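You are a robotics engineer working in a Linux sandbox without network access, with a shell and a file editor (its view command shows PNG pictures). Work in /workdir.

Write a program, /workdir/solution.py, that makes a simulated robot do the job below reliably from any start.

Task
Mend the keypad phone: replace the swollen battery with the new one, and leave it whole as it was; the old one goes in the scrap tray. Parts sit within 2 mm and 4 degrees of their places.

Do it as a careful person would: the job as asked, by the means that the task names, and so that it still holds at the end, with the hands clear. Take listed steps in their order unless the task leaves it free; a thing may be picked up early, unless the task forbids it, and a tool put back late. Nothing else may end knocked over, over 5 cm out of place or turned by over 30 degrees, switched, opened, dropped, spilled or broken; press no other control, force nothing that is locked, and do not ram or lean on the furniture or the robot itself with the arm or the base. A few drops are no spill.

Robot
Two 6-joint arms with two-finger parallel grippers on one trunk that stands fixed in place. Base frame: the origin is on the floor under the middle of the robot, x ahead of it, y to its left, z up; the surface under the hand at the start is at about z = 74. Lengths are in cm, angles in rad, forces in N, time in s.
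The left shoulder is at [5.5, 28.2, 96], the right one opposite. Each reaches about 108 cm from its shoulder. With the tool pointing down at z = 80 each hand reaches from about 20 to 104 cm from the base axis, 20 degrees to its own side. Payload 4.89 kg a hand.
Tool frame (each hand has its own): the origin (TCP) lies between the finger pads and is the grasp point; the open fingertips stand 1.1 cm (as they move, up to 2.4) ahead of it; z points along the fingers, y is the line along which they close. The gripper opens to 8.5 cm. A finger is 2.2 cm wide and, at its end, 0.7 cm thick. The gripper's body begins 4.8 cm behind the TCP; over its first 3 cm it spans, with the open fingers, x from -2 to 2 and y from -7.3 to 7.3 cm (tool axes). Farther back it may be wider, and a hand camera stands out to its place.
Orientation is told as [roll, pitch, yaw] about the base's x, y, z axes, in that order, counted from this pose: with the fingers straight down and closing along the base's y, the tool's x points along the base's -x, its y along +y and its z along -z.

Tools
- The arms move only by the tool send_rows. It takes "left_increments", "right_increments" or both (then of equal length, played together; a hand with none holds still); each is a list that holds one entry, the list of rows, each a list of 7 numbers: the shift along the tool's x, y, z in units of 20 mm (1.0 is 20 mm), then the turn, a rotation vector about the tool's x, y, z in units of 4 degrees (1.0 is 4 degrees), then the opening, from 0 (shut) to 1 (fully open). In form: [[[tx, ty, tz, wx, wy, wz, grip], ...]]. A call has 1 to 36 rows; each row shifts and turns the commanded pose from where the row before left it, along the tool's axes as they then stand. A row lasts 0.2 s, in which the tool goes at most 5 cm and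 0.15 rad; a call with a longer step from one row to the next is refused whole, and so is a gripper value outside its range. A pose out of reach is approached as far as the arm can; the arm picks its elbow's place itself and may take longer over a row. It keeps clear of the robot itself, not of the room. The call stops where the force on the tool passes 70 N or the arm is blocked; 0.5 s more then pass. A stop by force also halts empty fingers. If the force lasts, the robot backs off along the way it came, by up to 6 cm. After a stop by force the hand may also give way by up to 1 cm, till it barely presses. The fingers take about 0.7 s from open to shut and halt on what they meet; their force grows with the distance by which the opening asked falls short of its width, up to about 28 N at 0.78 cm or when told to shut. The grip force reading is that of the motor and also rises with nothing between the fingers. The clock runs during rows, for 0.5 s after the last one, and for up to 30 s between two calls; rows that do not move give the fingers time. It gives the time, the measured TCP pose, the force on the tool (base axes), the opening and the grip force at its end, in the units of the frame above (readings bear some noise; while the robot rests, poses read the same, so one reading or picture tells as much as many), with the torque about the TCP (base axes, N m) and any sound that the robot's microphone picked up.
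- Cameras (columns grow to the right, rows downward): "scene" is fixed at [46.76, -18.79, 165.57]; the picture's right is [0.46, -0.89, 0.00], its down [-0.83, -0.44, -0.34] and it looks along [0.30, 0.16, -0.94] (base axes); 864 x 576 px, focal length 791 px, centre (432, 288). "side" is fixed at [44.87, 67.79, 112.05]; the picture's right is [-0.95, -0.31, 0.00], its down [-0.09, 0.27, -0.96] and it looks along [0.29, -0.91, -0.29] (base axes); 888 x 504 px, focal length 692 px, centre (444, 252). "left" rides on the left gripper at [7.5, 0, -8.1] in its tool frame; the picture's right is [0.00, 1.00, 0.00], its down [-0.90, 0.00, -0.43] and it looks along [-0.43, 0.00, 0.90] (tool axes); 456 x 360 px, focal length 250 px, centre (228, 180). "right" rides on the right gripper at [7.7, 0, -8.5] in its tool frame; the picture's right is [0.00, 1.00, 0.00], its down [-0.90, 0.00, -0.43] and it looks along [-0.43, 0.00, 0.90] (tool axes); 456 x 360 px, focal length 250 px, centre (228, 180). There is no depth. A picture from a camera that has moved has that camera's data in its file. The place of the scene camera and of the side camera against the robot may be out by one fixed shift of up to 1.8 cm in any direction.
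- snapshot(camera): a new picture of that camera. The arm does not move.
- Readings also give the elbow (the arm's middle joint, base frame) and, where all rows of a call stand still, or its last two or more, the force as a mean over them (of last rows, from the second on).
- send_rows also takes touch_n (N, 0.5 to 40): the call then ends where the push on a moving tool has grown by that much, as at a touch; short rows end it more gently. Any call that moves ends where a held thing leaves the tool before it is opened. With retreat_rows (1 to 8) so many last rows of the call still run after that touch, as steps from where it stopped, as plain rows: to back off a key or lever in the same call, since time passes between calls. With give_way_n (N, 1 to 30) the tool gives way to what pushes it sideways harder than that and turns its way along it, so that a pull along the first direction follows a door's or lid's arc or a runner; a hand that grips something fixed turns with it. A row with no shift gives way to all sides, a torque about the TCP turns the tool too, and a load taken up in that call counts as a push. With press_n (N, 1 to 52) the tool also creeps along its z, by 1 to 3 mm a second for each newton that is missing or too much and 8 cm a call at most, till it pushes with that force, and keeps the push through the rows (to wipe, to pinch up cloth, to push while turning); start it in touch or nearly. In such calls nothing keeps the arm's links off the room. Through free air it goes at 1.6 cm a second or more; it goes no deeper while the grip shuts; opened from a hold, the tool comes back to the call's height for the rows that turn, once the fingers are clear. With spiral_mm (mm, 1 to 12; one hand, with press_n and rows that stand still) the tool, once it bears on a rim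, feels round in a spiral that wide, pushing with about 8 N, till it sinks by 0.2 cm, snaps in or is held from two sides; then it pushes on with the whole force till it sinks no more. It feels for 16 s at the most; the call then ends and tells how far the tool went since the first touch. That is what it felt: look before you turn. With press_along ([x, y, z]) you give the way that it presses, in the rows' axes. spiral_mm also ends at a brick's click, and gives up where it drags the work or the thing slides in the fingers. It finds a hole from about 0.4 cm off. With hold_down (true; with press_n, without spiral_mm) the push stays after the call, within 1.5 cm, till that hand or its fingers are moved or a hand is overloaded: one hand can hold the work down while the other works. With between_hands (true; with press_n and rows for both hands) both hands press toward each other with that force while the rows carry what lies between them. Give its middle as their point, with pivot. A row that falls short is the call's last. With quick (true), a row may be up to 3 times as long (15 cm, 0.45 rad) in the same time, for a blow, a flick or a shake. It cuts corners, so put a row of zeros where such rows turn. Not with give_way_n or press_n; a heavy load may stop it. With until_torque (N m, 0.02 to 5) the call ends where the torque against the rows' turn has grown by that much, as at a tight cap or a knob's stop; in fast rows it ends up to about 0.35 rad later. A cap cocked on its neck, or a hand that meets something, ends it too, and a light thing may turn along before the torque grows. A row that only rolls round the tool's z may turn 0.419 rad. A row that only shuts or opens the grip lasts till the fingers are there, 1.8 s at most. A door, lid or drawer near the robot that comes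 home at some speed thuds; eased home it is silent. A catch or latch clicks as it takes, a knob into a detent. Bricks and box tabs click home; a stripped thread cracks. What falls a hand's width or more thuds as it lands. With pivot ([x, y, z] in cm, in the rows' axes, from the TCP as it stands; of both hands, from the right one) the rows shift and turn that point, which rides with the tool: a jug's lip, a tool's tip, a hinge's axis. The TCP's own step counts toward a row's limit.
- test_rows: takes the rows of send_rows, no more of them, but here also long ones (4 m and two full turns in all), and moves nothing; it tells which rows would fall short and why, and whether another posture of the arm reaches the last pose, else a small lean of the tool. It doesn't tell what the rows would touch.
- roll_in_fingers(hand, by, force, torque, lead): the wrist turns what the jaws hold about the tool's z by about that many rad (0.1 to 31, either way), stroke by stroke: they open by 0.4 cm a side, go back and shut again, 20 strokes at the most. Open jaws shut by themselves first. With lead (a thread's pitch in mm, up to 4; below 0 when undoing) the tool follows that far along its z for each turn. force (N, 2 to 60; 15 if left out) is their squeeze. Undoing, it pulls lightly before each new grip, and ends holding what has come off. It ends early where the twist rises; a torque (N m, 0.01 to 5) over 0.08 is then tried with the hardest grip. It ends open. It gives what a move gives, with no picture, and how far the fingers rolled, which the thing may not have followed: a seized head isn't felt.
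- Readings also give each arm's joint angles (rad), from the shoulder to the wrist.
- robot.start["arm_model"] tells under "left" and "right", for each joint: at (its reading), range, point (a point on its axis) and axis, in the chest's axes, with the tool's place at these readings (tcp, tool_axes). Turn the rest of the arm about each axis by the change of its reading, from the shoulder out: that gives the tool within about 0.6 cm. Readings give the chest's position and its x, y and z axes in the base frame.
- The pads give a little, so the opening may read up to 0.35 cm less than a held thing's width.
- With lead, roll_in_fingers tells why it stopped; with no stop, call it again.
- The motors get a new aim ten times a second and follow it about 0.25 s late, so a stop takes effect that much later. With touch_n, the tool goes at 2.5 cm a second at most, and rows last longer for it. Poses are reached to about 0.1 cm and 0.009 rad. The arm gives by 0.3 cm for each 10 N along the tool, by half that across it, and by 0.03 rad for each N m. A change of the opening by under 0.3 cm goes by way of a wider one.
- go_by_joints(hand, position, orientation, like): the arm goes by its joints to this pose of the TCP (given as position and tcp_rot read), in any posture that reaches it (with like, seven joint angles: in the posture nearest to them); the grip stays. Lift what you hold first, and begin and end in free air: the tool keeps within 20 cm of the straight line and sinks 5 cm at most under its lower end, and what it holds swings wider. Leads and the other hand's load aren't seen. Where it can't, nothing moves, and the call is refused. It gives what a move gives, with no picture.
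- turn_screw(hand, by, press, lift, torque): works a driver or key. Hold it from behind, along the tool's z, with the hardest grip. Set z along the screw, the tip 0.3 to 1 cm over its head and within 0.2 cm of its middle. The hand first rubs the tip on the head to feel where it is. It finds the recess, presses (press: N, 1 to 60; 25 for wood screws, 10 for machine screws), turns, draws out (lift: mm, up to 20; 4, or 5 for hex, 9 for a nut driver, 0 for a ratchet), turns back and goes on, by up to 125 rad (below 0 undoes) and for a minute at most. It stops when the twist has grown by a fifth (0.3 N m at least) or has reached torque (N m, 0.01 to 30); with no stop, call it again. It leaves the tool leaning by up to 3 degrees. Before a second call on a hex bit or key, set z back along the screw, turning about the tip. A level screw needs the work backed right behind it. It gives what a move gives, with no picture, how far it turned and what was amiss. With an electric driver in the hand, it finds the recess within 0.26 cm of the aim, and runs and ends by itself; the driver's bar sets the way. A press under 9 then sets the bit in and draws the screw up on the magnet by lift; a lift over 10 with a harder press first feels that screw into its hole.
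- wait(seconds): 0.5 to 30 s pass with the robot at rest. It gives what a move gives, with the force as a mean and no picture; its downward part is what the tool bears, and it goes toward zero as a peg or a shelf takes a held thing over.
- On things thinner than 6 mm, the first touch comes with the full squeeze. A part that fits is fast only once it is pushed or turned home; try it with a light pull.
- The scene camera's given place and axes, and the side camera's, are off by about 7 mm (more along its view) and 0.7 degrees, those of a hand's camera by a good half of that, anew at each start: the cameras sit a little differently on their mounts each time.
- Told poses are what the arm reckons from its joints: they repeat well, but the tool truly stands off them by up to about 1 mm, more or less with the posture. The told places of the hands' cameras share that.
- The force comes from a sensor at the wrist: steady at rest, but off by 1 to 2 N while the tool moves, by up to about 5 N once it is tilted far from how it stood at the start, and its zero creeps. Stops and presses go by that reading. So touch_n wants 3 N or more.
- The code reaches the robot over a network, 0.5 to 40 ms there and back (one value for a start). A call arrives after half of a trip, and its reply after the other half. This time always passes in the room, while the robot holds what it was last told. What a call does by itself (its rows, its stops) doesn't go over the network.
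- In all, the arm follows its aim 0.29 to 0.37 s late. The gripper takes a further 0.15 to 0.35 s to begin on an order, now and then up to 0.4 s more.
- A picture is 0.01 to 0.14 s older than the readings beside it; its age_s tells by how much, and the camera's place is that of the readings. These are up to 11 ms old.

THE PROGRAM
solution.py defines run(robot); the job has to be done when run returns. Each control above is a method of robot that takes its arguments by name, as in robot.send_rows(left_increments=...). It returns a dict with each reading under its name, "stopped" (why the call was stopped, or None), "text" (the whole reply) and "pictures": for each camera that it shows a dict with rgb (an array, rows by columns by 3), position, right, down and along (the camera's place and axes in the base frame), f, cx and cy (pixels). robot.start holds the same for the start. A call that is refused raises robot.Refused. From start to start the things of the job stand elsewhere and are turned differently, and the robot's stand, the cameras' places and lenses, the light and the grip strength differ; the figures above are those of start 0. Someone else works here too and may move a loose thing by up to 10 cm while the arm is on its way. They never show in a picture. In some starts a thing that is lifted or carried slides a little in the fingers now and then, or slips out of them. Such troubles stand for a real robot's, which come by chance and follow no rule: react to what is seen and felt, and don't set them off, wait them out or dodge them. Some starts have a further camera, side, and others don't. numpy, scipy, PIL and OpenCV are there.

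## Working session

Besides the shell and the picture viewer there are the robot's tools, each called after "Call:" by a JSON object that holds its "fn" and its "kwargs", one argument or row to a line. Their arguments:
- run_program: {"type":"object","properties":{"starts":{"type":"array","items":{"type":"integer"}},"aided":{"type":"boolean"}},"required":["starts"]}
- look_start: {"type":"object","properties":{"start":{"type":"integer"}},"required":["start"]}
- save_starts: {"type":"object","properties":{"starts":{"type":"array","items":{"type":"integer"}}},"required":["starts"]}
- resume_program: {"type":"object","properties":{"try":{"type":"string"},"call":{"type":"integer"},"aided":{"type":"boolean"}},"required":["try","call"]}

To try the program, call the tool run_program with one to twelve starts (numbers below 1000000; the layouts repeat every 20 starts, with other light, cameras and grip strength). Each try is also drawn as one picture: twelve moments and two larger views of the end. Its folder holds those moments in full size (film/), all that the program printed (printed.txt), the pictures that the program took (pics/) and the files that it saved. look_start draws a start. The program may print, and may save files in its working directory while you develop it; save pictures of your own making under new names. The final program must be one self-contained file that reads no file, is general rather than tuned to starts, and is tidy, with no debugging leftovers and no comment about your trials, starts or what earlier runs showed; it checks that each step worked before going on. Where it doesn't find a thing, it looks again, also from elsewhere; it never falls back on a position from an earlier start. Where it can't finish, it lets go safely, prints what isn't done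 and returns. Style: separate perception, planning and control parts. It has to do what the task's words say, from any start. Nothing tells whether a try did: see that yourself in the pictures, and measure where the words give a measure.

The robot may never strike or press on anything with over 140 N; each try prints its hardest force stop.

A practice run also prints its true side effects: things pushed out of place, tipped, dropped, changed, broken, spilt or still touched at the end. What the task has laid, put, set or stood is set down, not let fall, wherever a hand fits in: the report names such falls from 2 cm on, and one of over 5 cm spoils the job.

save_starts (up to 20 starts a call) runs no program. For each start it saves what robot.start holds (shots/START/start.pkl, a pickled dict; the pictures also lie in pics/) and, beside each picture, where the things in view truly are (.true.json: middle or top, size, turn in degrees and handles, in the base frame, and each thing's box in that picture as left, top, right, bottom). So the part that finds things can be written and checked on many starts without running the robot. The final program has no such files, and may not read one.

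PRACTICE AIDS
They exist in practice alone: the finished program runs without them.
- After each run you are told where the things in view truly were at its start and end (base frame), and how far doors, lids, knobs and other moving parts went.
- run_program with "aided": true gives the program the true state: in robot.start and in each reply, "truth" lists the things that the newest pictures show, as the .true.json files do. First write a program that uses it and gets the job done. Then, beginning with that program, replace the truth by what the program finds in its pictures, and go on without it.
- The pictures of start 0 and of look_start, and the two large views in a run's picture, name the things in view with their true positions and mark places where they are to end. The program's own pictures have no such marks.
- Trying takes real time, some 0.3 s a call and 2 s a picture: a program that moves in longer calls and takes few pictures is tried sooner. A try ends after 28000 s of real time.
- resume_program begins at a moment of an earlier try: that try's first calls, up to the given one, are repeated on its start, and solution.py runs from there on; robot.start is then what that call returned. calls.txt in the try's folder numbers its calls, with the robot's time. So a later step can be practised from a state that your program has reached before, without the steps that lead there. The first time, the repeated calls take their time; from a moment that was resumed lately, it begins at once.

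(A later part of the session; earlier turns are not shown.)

View /workdir/view/scenes0.png

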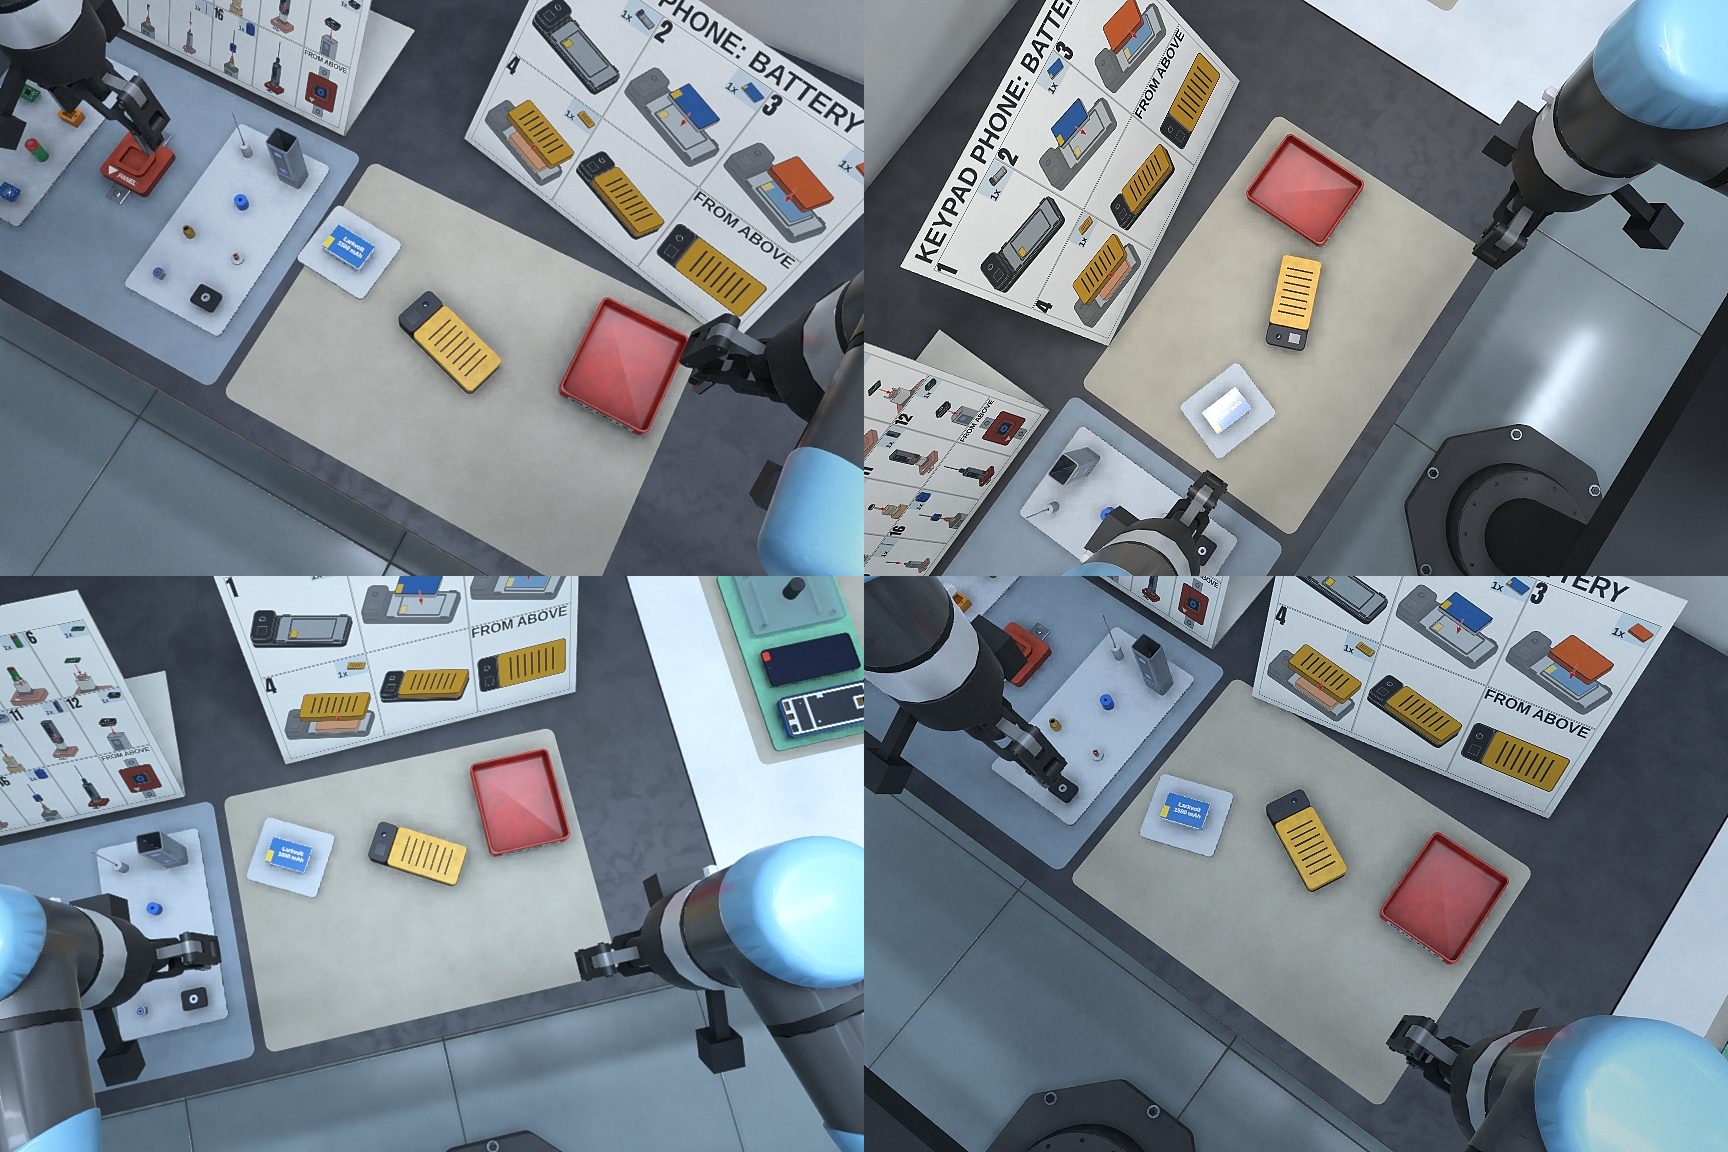

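View /workdir/view/scenes1.png

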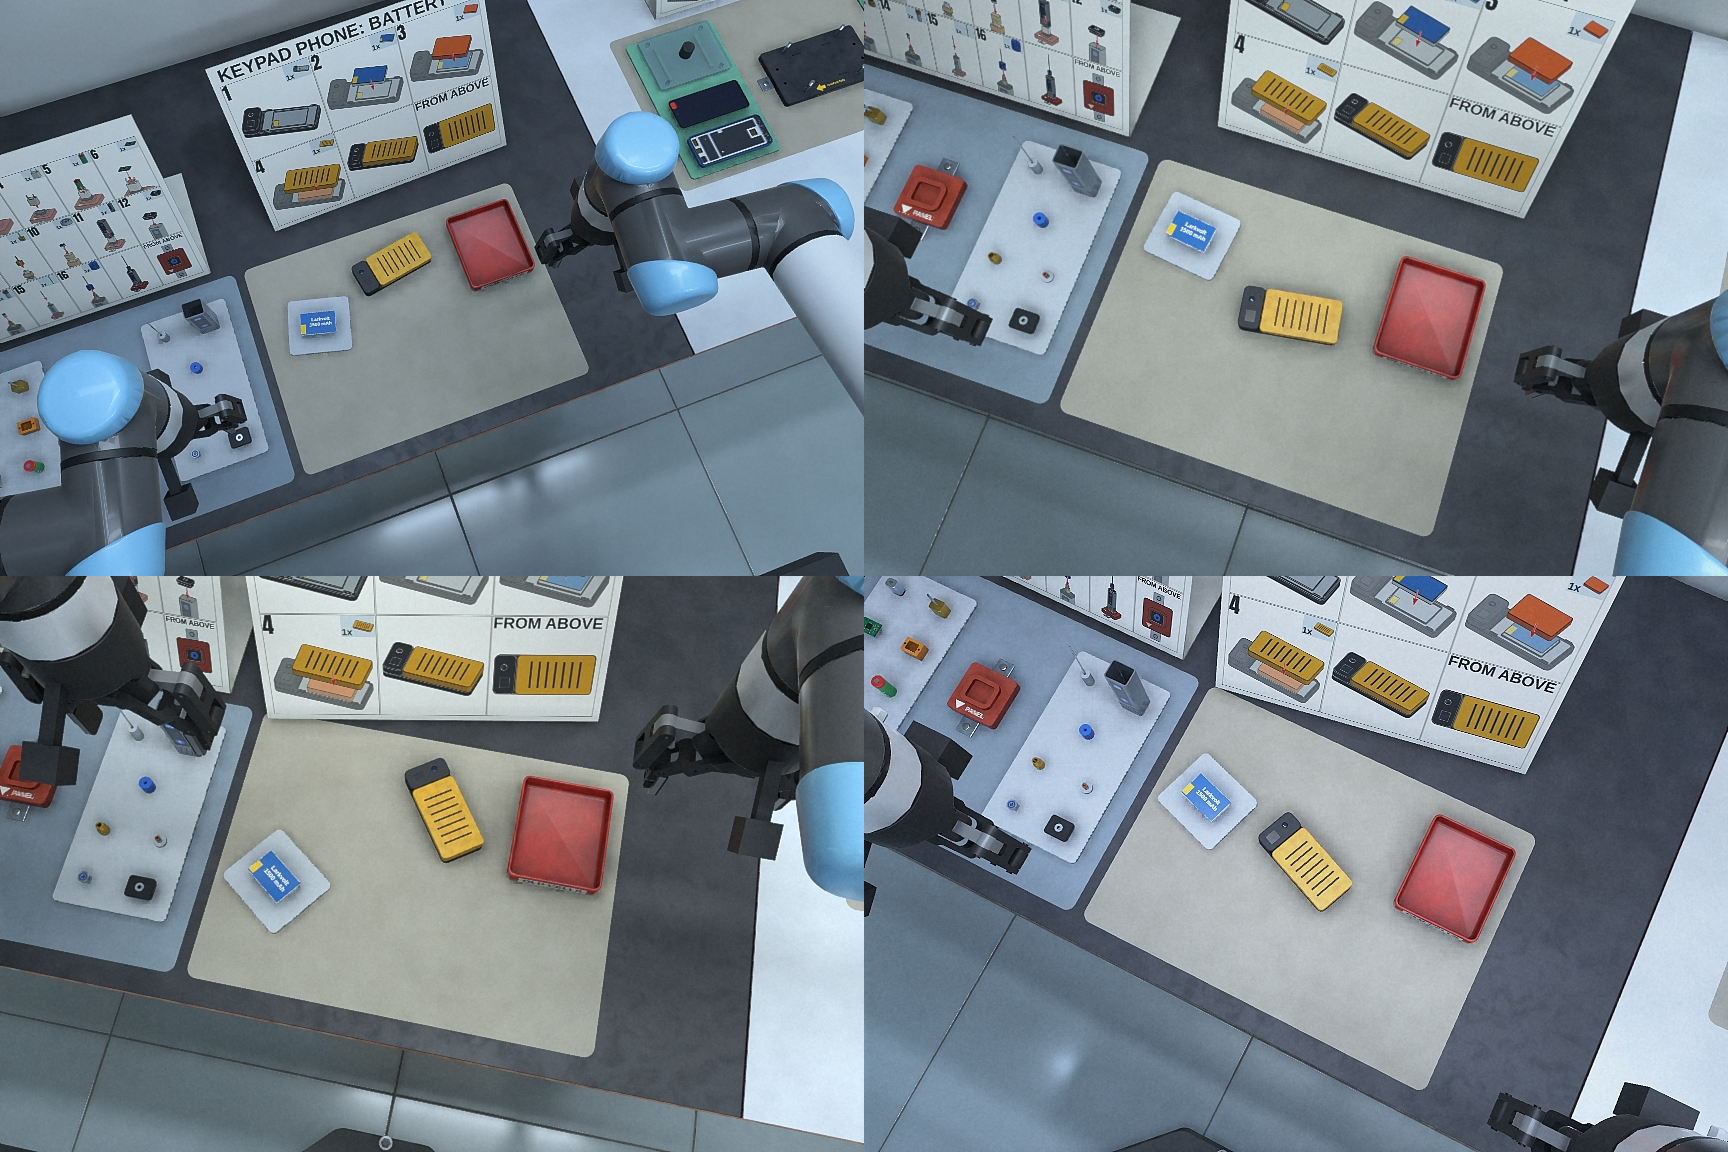

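View /workdir/view/scenes2.png

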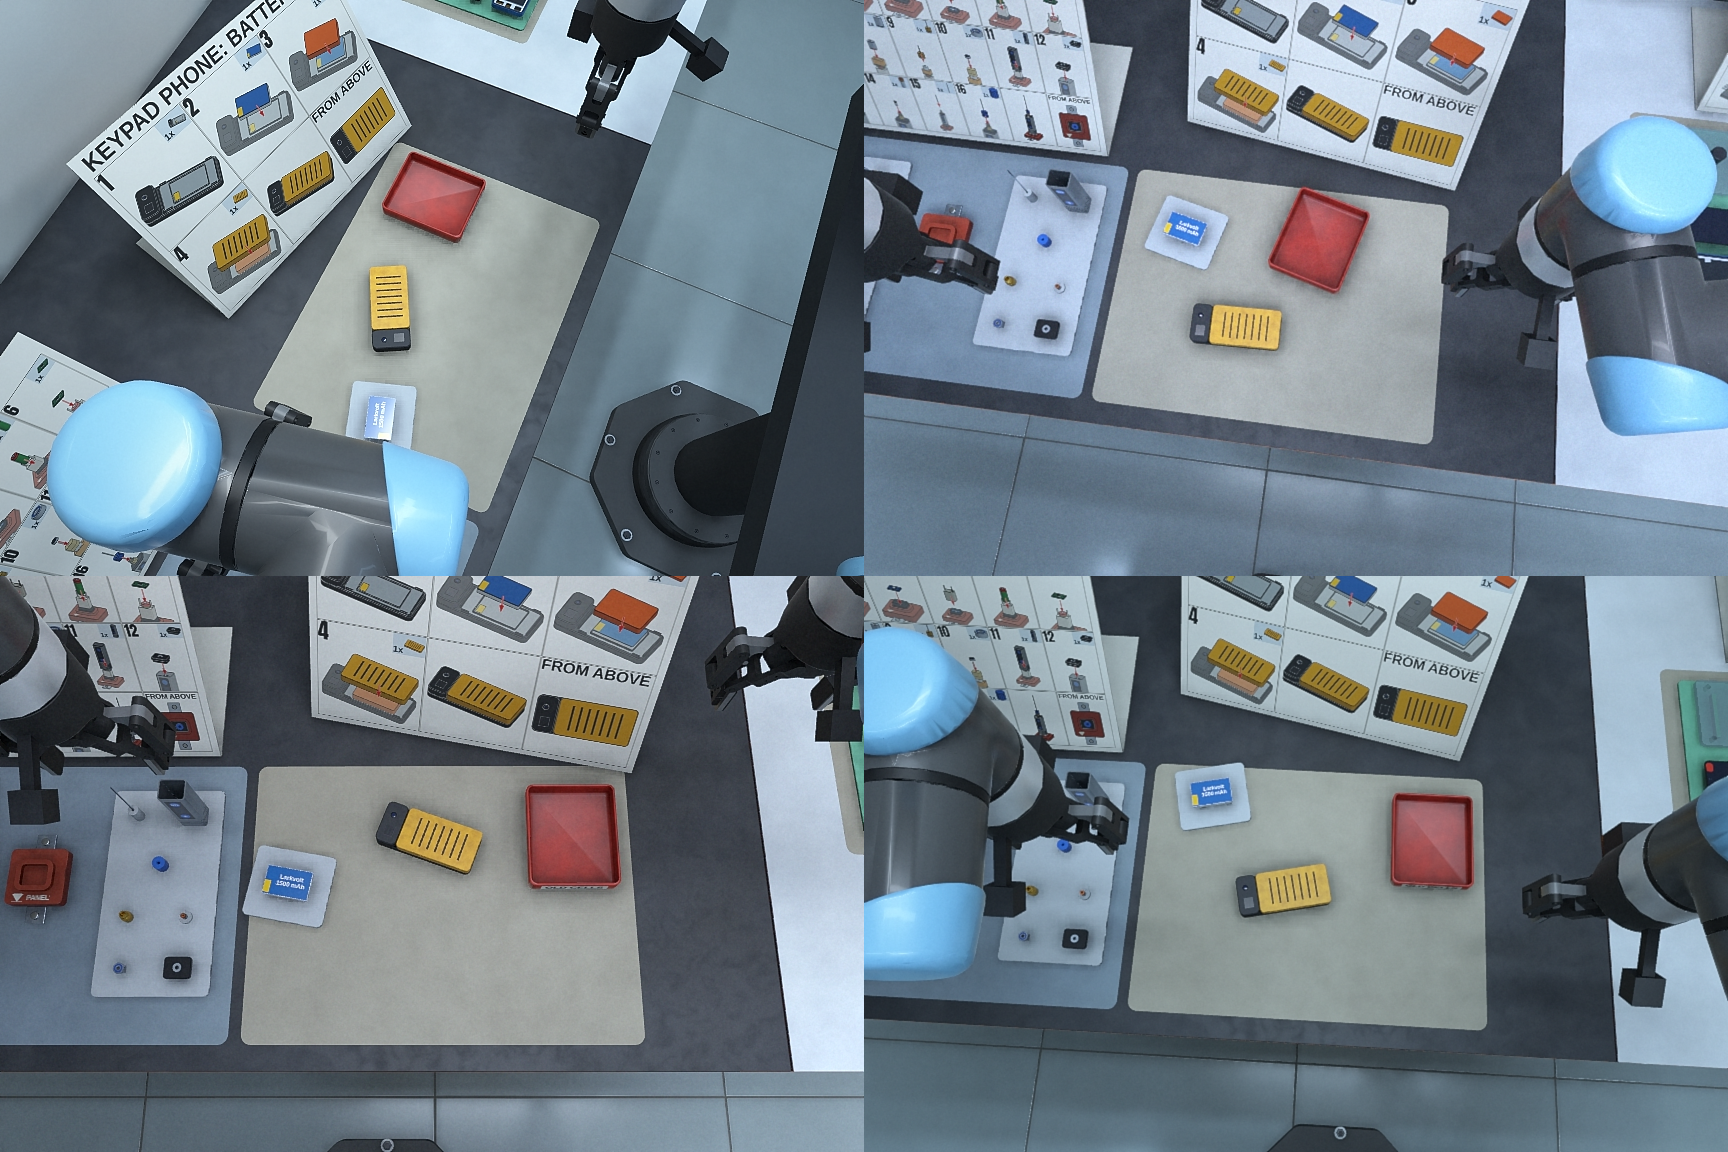

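View /workdir/view/scenes4.png

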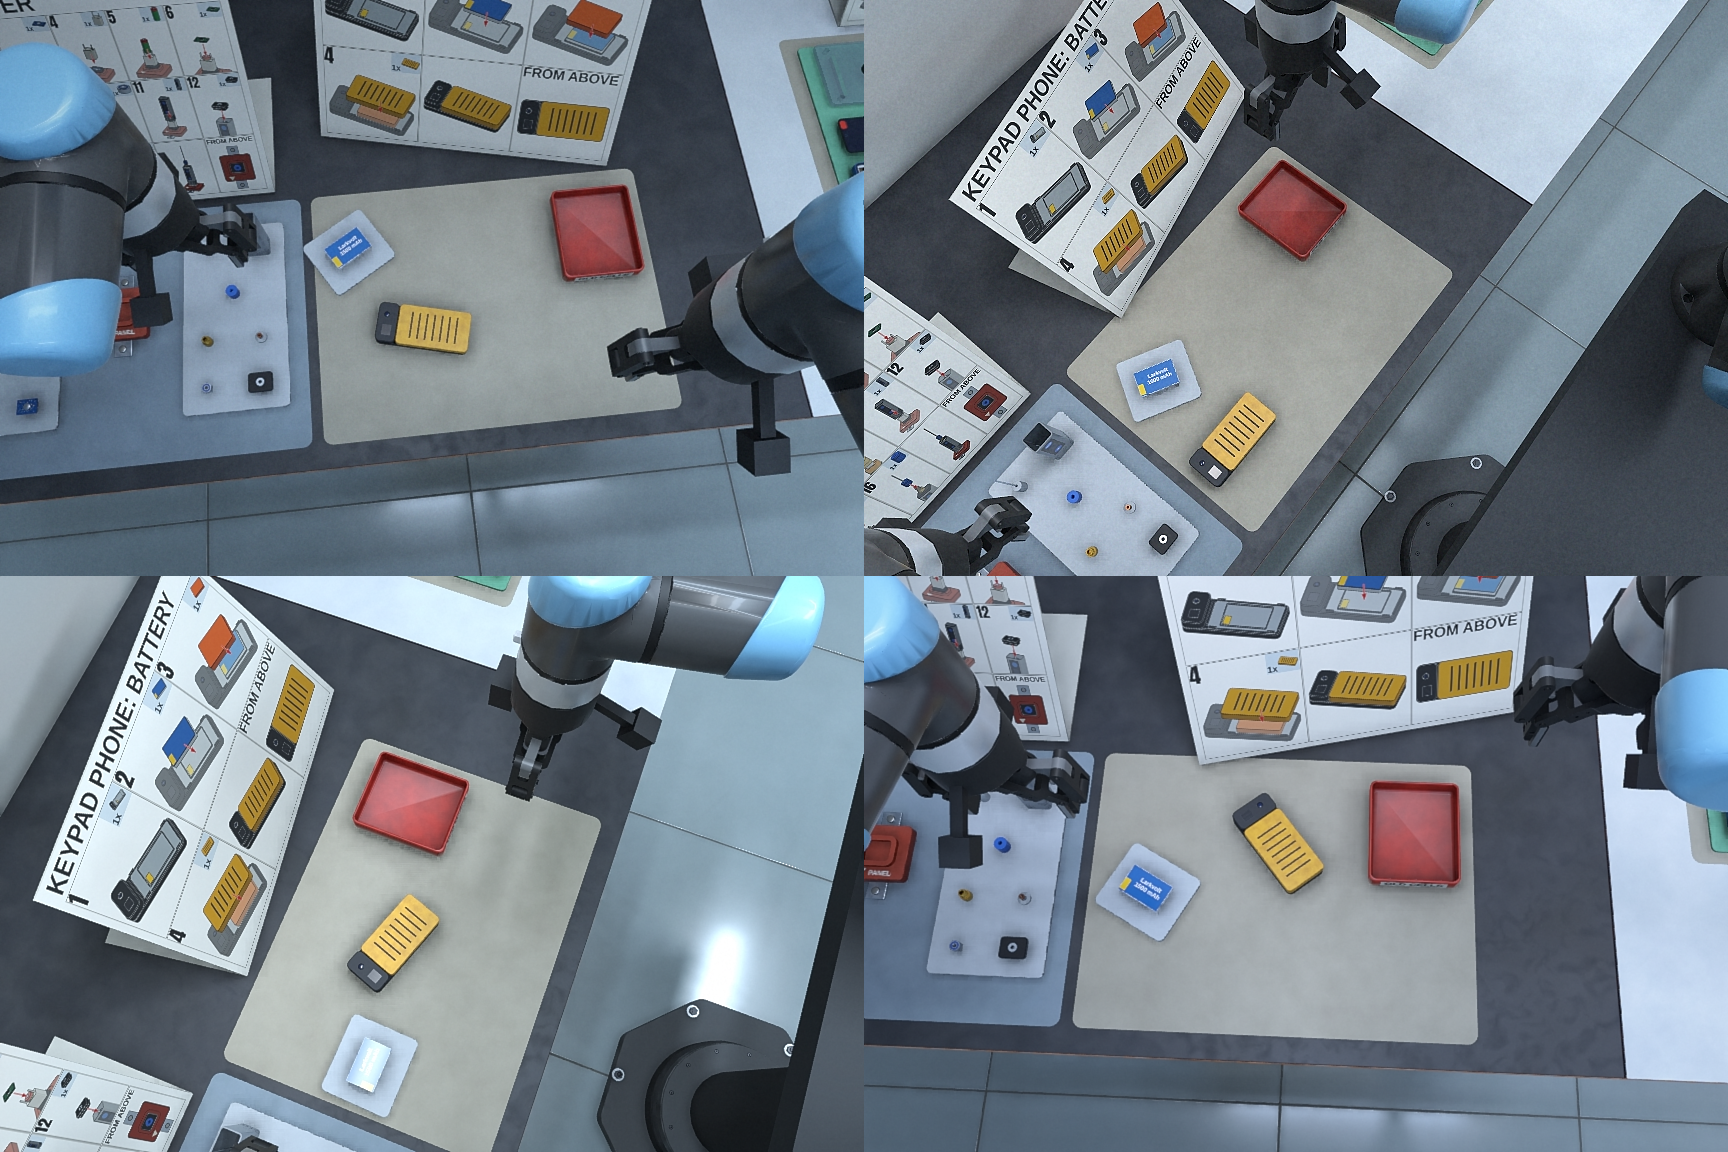

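```bash
cd /workdir; mkdir -p dev; cat > dev/lib.py <<'EOF'
import math, pickle
import numpy as np
import cv2
from scipy.spatial.transform import Rotation as Rot

DOWN = np.diag([-1.0, 1.0, -1.0])
def rz(a): return Rot.from_euler('z', a).as_matrix()
def ry(a): return Rot.from_euler('y', a).as_matrix()
def rx(a): return Rot.from_euler('x', a).as_matrix()

class Arm:
    def __init__(s, robot, side):
        s.robot, s.side = robot, side
        s.take(robot.start); s.grip = min(1, s.width/8.5)
    def take(s, r):
        s.r = r
        s.p = np.array(r[s.side+'_position'], float)
        s.R = Rot.from_euler('xyz', r[s.side+'_tcp_rot']).as_matrix() @ DOWN
        s.F = np.array(r[s.side+'_force']); s.T = np.array(r[s.side+'_ft_torque'])
        s.width = r[s.side+'_grip_width']; s.gf = r[s.side+'_grip_force']
    def rows(s, p, R, step=4.0, ang=0.13, grip=None, p0=None, R0=None):
        p0 = s.p if p0 is None else p0; R0 = s.R if R0 is None else R0
        g = s.grip if grip is None else grip
        d = np.asarray(p, float)-p0
        w = Rot.from_matrix(R0.T@R).as_rotvec()
        n = max(1, math.ceil(np.linalg.norm(d)/step), math.ceil(np.linalg.norm(w)/ang))
        out = []
        for i in range(n):
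            Ri = R0@Rot.from_rotvec(w*i/n).as_matrix()
            out.append([*map(float, Ri.T@d/n/2), *map(float, w/n/math.radians(4)), float(g)])
        return out
    def send(s, rows, tag='', **k):
        for i in range(0, len(rows), 36):
            r = s.robot.send_rows(**{s.side+'_increments': [rows[i:i+36]]}, **k)
            s.take(r); s.grip = rows[i:i+36][-1][6]
            if r['stopped']: break
        print(f"[{r['clock']:.1f}] {s.side} {tag} p={s.p} rot={r[s.side+'_tcp_rot']} F={s.F} T={s.T} w={s.width} gf={s.gf} stop={r['stopped']}", {k: v for k, v in r.items() if k not in s.robot.start and k != 'truth'})
        return r
    def go(s, p, R=None, step=4.0, ang=0.13, grip=None, tag='', **k):
        R = s.R if R is None else R
        return s.send(s.rows(p, R, step, ang, grip), tag=tag+f' to {np.round(p,2)}', **k)
    def set_grip(s, g, n=3, tag=''):
        return s.send([[0,0,0,0,0,0,g]]*n, tag=tag+f' grip {g:.2f}')
    def snap(s, name=None, cam=None):
        r = s.robot.snapshot(camera=cam or s.side)
        pic = r['pictures'][cam or s.side]
        if name:
            pickle.dump((pic, r.get('truth'), s.p, s.R), open(name+'.pkl','wb'))
            cv2.imwrite(name+'.png', pic['rgb'][..., ::-1])
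        return pic, r

def things(r):
    t = r['truth']
    if isinstance(t, dict) and 'things' in t: t = t['things']
    return {x['name']: x for x in t}
EOF
cat > dev/ex1.py <<'EOF'
def run(robot):
    print(robot.start['truth'])
    th = things(robot.start)
    ph = np.array(th['keypad phone']['centre']); yaw = math.radians(th['keypad phone']['yaw'])
    a = Arm(robot, 'right')
    CAM = np.array([7.7,0,-8.5]); AL = np.array([-0.43,0,0.9]); AL/=np.linalg.norm(AL)
    def view(target, dist, R, name):
        p = np.asarray(target) - R@AL*dist - R@CAM
        r = a.go(p, R); print(r['text']); print(r.keys(), r['pictures'].keys())
        a.snap(name)
    # leaflet
    view([97,-18,86], 30, ry(-0.5)@DOWN, 'leaf0')
    view([100,-18,91], 20, ry(-0.6)@DOWN, 'leaf1')
    a.go([70,-15,100], DOWN)
    view(ph+[0,0,1], 18, ry(0.44)@DOWN, 'top0')
    view(ph+[0,0,1], 16, rz(yaw+math.pi/2)@ry(0.44)@DOWN, 'top1')
    view(ph+[0,0,0], 16, rz(yaw+math.pi/2)@ry(-0.2)@DOWN, 'side1')
    a.go(ph+[0,0,12], rz(yaw+math.pi)@DOWN)
    view(ph+[0,0,0], 17, rz(yaw+math.pi)@ry(-0.3)@DOWN, 'end1')
    a.go(ph+[0,0,12], rz(yaw+math.pi)@DOWN)
EOF
cat dev/lib.py dev/ex1.py > solution.py
```

```text
(no output)
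```

Call:
{"fn": "run_program", "kwargs": {
  "starts": [0],
  "aided": true
}}

```text
start 0: the program ran to its end; ended at 16 s after 15 calls; force stops 0; side effects: none; picture: runs/002_start0/film.png
truly, at the start (base frame, cm): keypad phone middle [70.4, -7.8, 75.0], turned -107.0 degrees; new battery middle [75.0, 8.5, 75.6], turned -95.0 degrees; yellow back cover middle [70.0, -9.2, 75.5], turned -107.0 degrees; scrap top [77.5, -27.0, 74.4], turned -90.0 degrees; winding rod middle [80.6, 26.9, 79.2], turned -90.0 degrees; chuck body middle [67.5, 27.0, 75.4], turned -90.0 degrees; ball bearing middle [61.2, 27.0, 75.5], turned -90.0 degrees; tool housing middle [80.5, 20.0, 79.0], turned -90.0 degrees; collet middle [67.5, 20.0, 75.1], turned -90.0 degrees; knurled chuck nut middle [74.0, 23.5, 75.3], turned -90.0 degrees; nose piece middle [61.2, 20.0, 75.6], turned -90.0 degrees; grey parts board middle [71.0, 23.5, 75.4], turned -90.0 degrees; battery board middle [75.0, 8.5, 74.6], turned -95.0 degrees; scrap tray middle [77.5, -27.0, 75.2], turned -90.0 degrees; gearbox middle [80.5, 50.0, 76.6], turned -90.0 degrees; leaflet middle [98.4, 38.5, 87.3], turned -90.0 degrees
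truly, at the end (base frame, cm): keypad phone middle [70.4, -7.8, 75.0], turned -107.0 degrees; new battery middle [75.0, 8.5, 75.6], turned -95.0 degrees; yellow back cover middle [70.0, -9.2, 75.5], turned -107.0 degrees; battery board middle [75.0, 8.5, 74.6], turned -95.0 degrees; scrap tray middle [77.5, -27.0, 75.2], turned -90.0 degrees; winding rod middle [80.6, 26.9, 79.2], turned -90.0 degrees; chuck body middle [67.5, 27.0, 75.4], turned -90.0 degrees; ball bearing middle [61.2, 27.0, 75.5], turned -90.0 degrees; tool housing middle [80.5, 20.0, 79.0], turned -90.0 degrees; collet middle [67.5, 20.0, 75.1], turned -90.0 degrees; knurled chuck nut middle [74.0, 23.5, 75.3], turned -90.0 degrees; nose piece middle [61.2, 20.0, 75.6], turned -90.0 degrees; grey parts board middle [71.0, 23.5, 75.4], turned -90.0 degrees; leaflet middle [100.4, -19.2, 87.3], turned -104.0 degrees; gearbox middle [80.5, 50.0, 76.6], turned -90.0 degrees; leaflet middle [98.4, 38.5, 87.3], turned -90.0 degrees
14, 1.688, 0.635]
right_elbow: [32.08, -31.9, 128.0]
right joints allow a turn about the tool's z of: [2.269, -3.665]
chest position: [-0.0, -0.02, 96.0]
chest axes: [[1.0, 0.0, 0.0], [0.0, 1.0, 0.0], [0.0, 0.0, 1.0]]
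dict_keys(['stopped', 'text', 'clock', 'left_position', 'left_tcp_rot', 'left_force', 'left_ft_torque', 'left_grip_width', 'left_grip_force', 'left_joint angles', 'left_elbow', 'right_position', 'right_tcp_rot', 'right_force', 'right_ft_torque', 'right_grip_width', 'right_grip_force', 'right_joint angles', 'right_elbow', "right joints allow a turn about the tool's z of", 'chest position', 'chest axes', 'truth', 'pictures']) dict_keys([])
[13.2] right  to [70.4 -7.8 87. ] p=[70.38 -7.77 86.91] rot=[-0.002, -0.003, 1.271] F=[-0.1 -0.5 -0.6] T=[ 0.06 -0.02 -0.02] w=8.53 gf=0.0 stop=None {"right joints allow a turn about the tool's z of": [4.014, -2.094]}
[14.5] right  to [69.91 -9.39 81.64] p=[69.88 -9.41 81.75] rot=[0.001, -0.299, 1.276] F=[-0.1  1.2  0.5] T=[-0.19  0.    0.01] w=8.53 gf=0.1 stop=None {"right joints allow a turn about the tool's z of": [4.014, -1.92]}
clock: 14.5
left_position: [67.1, 26.44, 101.67]
left_tcp_rot: [0.0, 0.0, 0.0]
left_force: [-0.4, 0.0, -0.4]
left_ft_torque: [-0.02, -0.07, -0.01]
left_grip_width: 8.53
left_grip_force: 0.2
left_joint angles: [0.035, 0.33, 0.0, 1.506, 1.838, 1.571, 0.035]
left_elbow: [19.79, 40.81, 136.2]
right_position: [69.88, -9.41, 81.75]
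right_tcp_rot: [0.001, -0.299, 1.276]
right_force: [-0.1, 1.2, 0.5]
right_ft_torque: [-0.19, 0.0, 0.01]
right_grip_width: 8.53
right_grip_force: 0.1
right_joint angles: [0.194, 0.668, 0.0, 1.625, 2.435, 1.309, -1.063]
right_elbow: [31.7, -36.21, 129.4]
right joints allow a turn about the tool's z of: [4.014, -1.92]
chest position: [-0.0, -0.02, 96.0]
chest axes: [[1.0, 0.0, 0.0], [0.0, 1.0, 0.0], [0.0, 0.0, 1.0]]
dict_keys(['stopped', 'text', 'clock', 'left_position', 'left_tcp_rot', 'left_force', 'left_ft_torque', 'left_grip_width', 'left_grip_force', 'left_joint angles', 'left_elbow', 'right_position', 'right_tcp_rot', 'right_force', 'right_ft_torque', 'right_grip_width', 'right_grip_force', 'right_joint angles', 'right_elbow', "right joints allow a turn about the tool's z of", 'chest position', 'chest axes', 'truth', 'pictures']) dict_keys([])
[15.7] right  to [70.4 -7.8 87. ] p=[70.41 -7.89 86.88] rot=[0.002, 0.002, 1.274] F=[ 0.4 -0.6 -0.2] T=[ 0.07  0.05 -0.01] w=8.53 gf=0.0 stop=None {"right joints allow a turn about the tool's z of": [4.014, -2.094]}
```

```bash
cd /workdir; ls runs/002_start0 runs/002_start0/*/; cat runs/002_start0/calls.txt; grep '^\[[0-9]' runs/002_start0/printed.txt | cut -c1-200
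cat > dev/mont.py <<'EOF'
import sys, cv2, numpy as np
# usage: mont.py out scale cols files...
out, sc, cols = sys.argv[1], float(sys.argv[2]), int(sys.argv[3])
ims=[cv2.imread(f) for f in sys.argv[4:]]
ims=[cv2.resize(i,None,fx=sc,fy=sc,interpolation=cv2.INTER_CUBIC if sc>1 else cv2.INTER_AREA) for i in ims]
h=max(i.shape[0] for i in ims); w=max(i.shape[1] for i in ims)
rows=(len(ims)+cols-1)//cols
M=np.zeros((rows*h,cols*w,3),np.uint8)
for k,i in enumerate(ims):
    M[k//cols*h:k//cols*h+i.shape[0],k%cols*w:k%cols*w+i.shape[1]]=i
    cv2.putText(M,'/'.join(sys.argv[4+k].split('/')[-2:]),(k%cols*w+3,k//cols*h+14),0,0.45,(0,0,255),1)
cv2.imwrite(out,M)
EOF
```

```text
runs/002_start0:
calls.txt
end1.pkl
end1.png
film
film.png
leaf0.pkl
leaf0.png
leaf1.pkl
leaf1.png
pics
printed.txt
side1.pkl
side1.png
solution.py
top0.pkl
top0.png
top1.pkl
top1.png

runs/002_start0/film/:
00_0s.png
01_0s.png
02_5s.png
03_5s.png
04_5s.png
05_5s.png
06_13s.png
07_13s.png
08_13s.png
09_13s.png
10_16s.png
11_16s.png

runs/002_start0/pics/:
000_left.json
000_left.png
000_right.json
000_right.png
000_scene.json
000_scene.png
000_side.json
000_side.png
002_right.json
002_right.png
004_right.json
004_right.png
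008_right.json
008_right.png
010_right.json
010_right.png
012_right.json
012_right.png
016_right.json
016_right.png
1 1.9 s send_rows
2 1.9 s snapshot
3 3.4 s send_rows
4 3.4 s snapshot
5 5.5 s send_rows
6 7.1 s send_rows
7 7.1 s snapshot
8 8.3 s send_rows
9 8.3 s snapshot
10 10.0 s send_rows
11 10.0 s snapshot
12 13.2 s send_rows
13 14.5 s send_rows
14 14.5 s snapshot
15 15.7 s send_rows
[1.9] right  to [ 83.51 -18.    99.79] p=[ 83.52 -18.    99.76] rot=[-0.005, -0.496, -0.002] F=[0.4 1.3 0.5] T=[-0.2   0.03 -0.07] w=8.53 gf=0.0 stop=None {"right joints allow a turn about the tool's 
[3.4] right  to [ 93.85 -18.    98.36] p=[ 93.82 -17.94  98.35] rot=[0.005, -0.602, 0.002] F=[ 0.8  1.4 -0.1] T=[-0.2   0.05 -0.1 ] w=8.53 gf=0.0 stop=None {"right joints allow a turn about the tool's
[5.5] right  to [ 70 -15 100] p=[ 70.05 -15.   100.11] rot=[0.0, -0.007, 0.002] F=[0.3 0.1 0.4] T=[-0.03  0.05  0.  ] w=8.53 gf=0.0 stop=None {"right joints allow a turn about the tool's z of": [2.793
[7.1] right  to [73.64 -7.8  83.03] p=[73.54 -7.8  82.93] rot=[-0.007, 0.445, -0.004] F=[-0.3 -1.8 -0.2] T=[ 0.26 -0.01 -0.12] w=8.53 gf=0.2 stop=None {"right joints allow a turn about the tool's z of
[8.3] right  to [73.51 -8.75 81.03] p=[73.53 -8.76 81.09] rot=[0.005, 0.44, -0.293] F=[-0.4 -1.1 -0.5] T=[ 0.18  0.02 -0.07] w=8.53 gf=0.1 stop=None {"right joints allow a turn about the tool's z of":
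[10.0] right  to [70.02 -7.69 80.98] p=[70.06 -7.67 80.97] rot=[0.0, -0.196, -0.299] F=[ 1.1 -0.6 -0.2] T=[0.07 0.13 0.01] w=8.53 gf=0.0 stop=None {"right joints allow a turn about the tool's z of": [
[13.2] right  to [70.4 -7.8 87. ] p=[70.38 -7.77 86.91] rot=[-0.002, -0.003, 1.271] F=[-0.1 -0.5 -0.6] T=[ 0.06 -0.02 -0.02] w=8.53 gf=0.0 stop=None {"right joints allow a turn about the tool's z of":
[14.5] right  to [69.91 -9.39 81.64] p=[69.88 -9.41 81.75] rot=[0.001, -0.299, 1.276] F=[-0.1  1.2  0.5] T=[-0.19  0.    0.01] w=8.53 gf=0.1 stop=None {"right joints allow a turn about the tool's z of
[15.7] right  to [70.4 -7.8 87. ] p=[70.41 -7.89 86.88] rot=[0.002, 0.002, 1.274] F=[ 0.4 -0.6 -0.2] T=[ 0.07  0.05 -0.01] w=8.53 gf=0.0 stop=None {"right joints allow a turn about the tool's z of": [
```

```bash
cd /workdir; R=runs/002_start0; python3 dev/mont.py view/m.png 2 2 $R/top0.png $R/top1.png $R/side1.png $R/end1.png; python3 -c "
import cv2,numpy as np
a=[cv2.resize(cv2.imread('$R/'+n+'.png')[::-1,::-1],None,fx=2,fy=2,interpolation=cv2.INTER_CUBIC) for n in ['leaf0','leaf1']]
cv2.imwrite('view/m2.png',np.hstack(a))"
```

```text
(no output)
```

View /workdir/view/m.png

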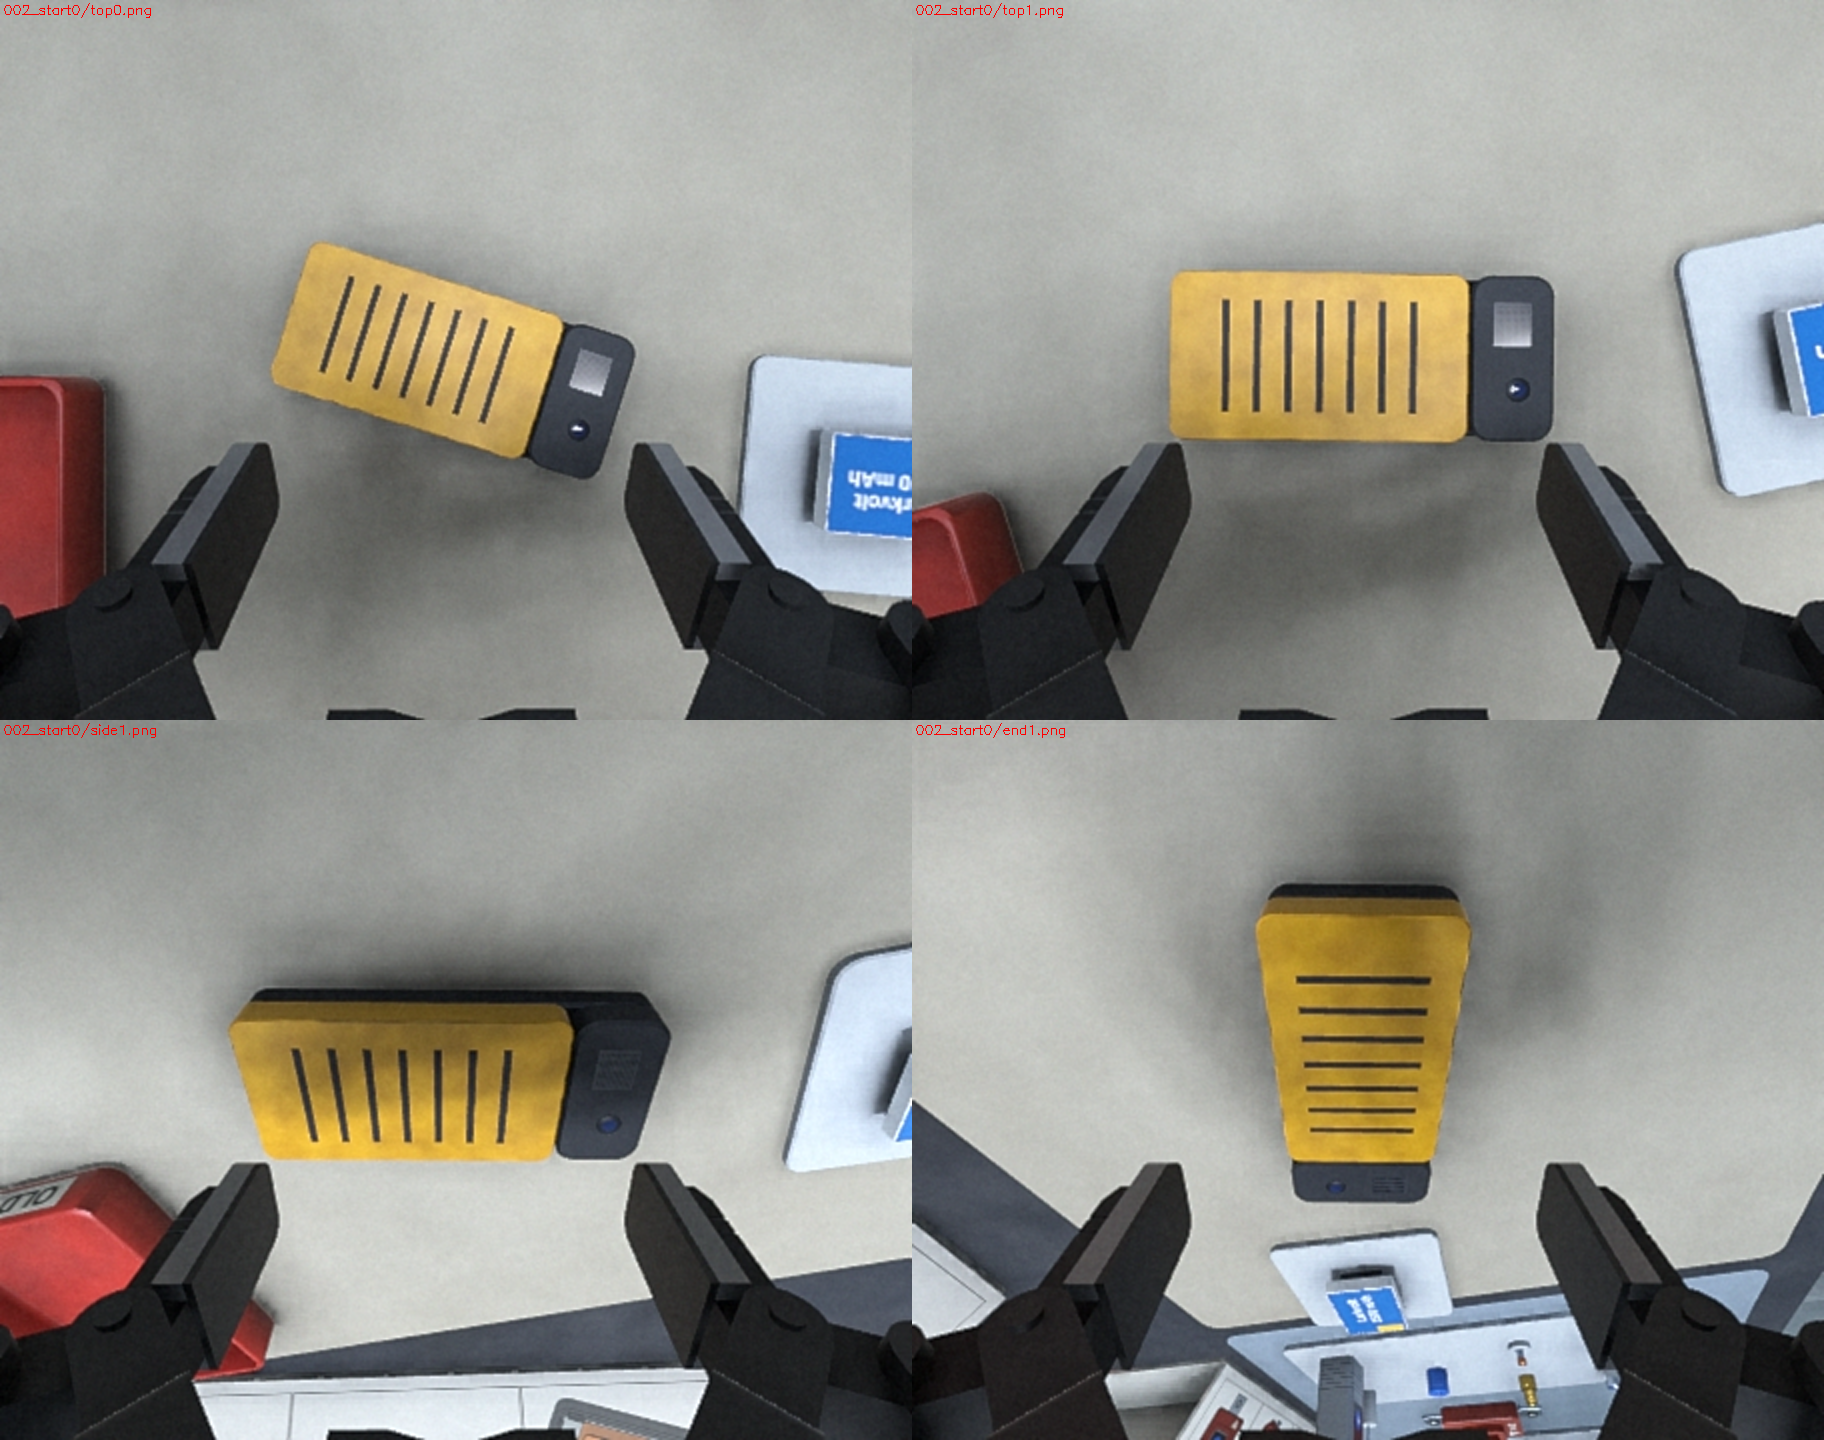

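View /workdir/view/m2.png

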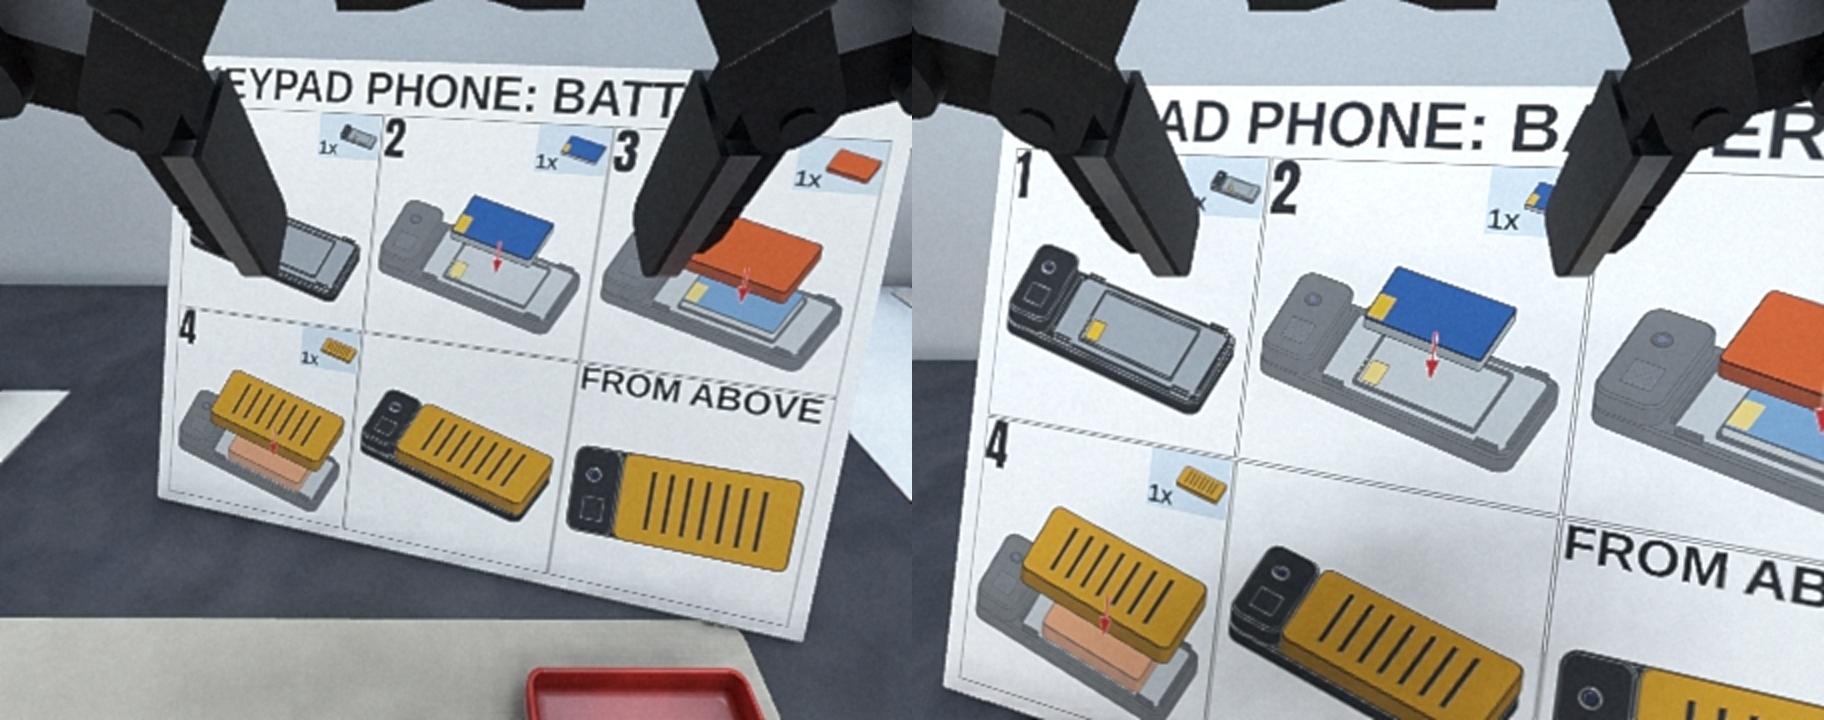

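```bash
cd /workdir; sed -i "s/, {k: v for k, v in r.items() if k not in s.robot.start and k != 'truth'})/, {k: v for k, v in r.items() if k not in s.robot.start and k != 'truth' and 'joints allow' not in k})/" dev/lib.py
cat >> dev/lib.py <<'EOF'
def tip(w): return 1.1 + math.sqrt(5.715**2-(w/2-0.49)**2) - 4.3045
def show(r, keys=('phone','cover','batter','shield','plate','inner','orange')):
    for n,t in things(r).items():
        if any(k in n for k in keys): print('     ', n, t.get('centre'), t['size'], t['yaw'], t.get('tilt'), t.get('foot_top_z'))
EOF
cat > dev/ex2.py <<'EOF'
def run(robot):
    th = things(robot.start)
    ph = np.array(th['keypad phone']['centre']); yaw = math.radians(th['keypad phone']['yaw'])
    cv = np.array(th['yellow back cover']['centre'])
    a = Arm(robot, 'right')
    R = rz(yaw+math.pi)@DOWN
    a.go([60,-15,85], R)
    for w in (8.5, 6.5, 5.4, 4.4, 3.6, 0):
        a.go([60,-15,74+tip(w)+0.6], R, grip=w/8.5)
        a.set_grip(w/8.5)
        r = a.go([60,-15,74+tip(w)-0.6], R, step=0.06, touch_n=3)
        print('   tip model', tip(a.width), 'meas', a.p[2]-74)
        a.go([60,-15,78], R)
    print(r['text'])
    a.go([60,-15,85], R, grip=7/8.5)
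    a.go([cv[0],cv[1],82], R)
    z = 75.25+tip(5.4)
    a.go([cv[0],cv[1],z], R, step=1)
    a.go([cv[0],cv[1],z], R, step=1)
    a.snap('g0')
    a.set_grip(0, 1); a.set_grip(0, 3)
    pic, r = a.snap('g1'); show(r)
    for i in range(5):
        r = a.send([[0,0,-0.1,0,0,0,0]]+[[0,0,0,0,0,0,0]]*3)
    pic, r = a.snap('g2'); show(r)
    pic, r = a.snap('g2s','side'); show(r)
EOF
cat dev/lib.py dev/ex2.py > solution.py
```

```text
(no output)
```

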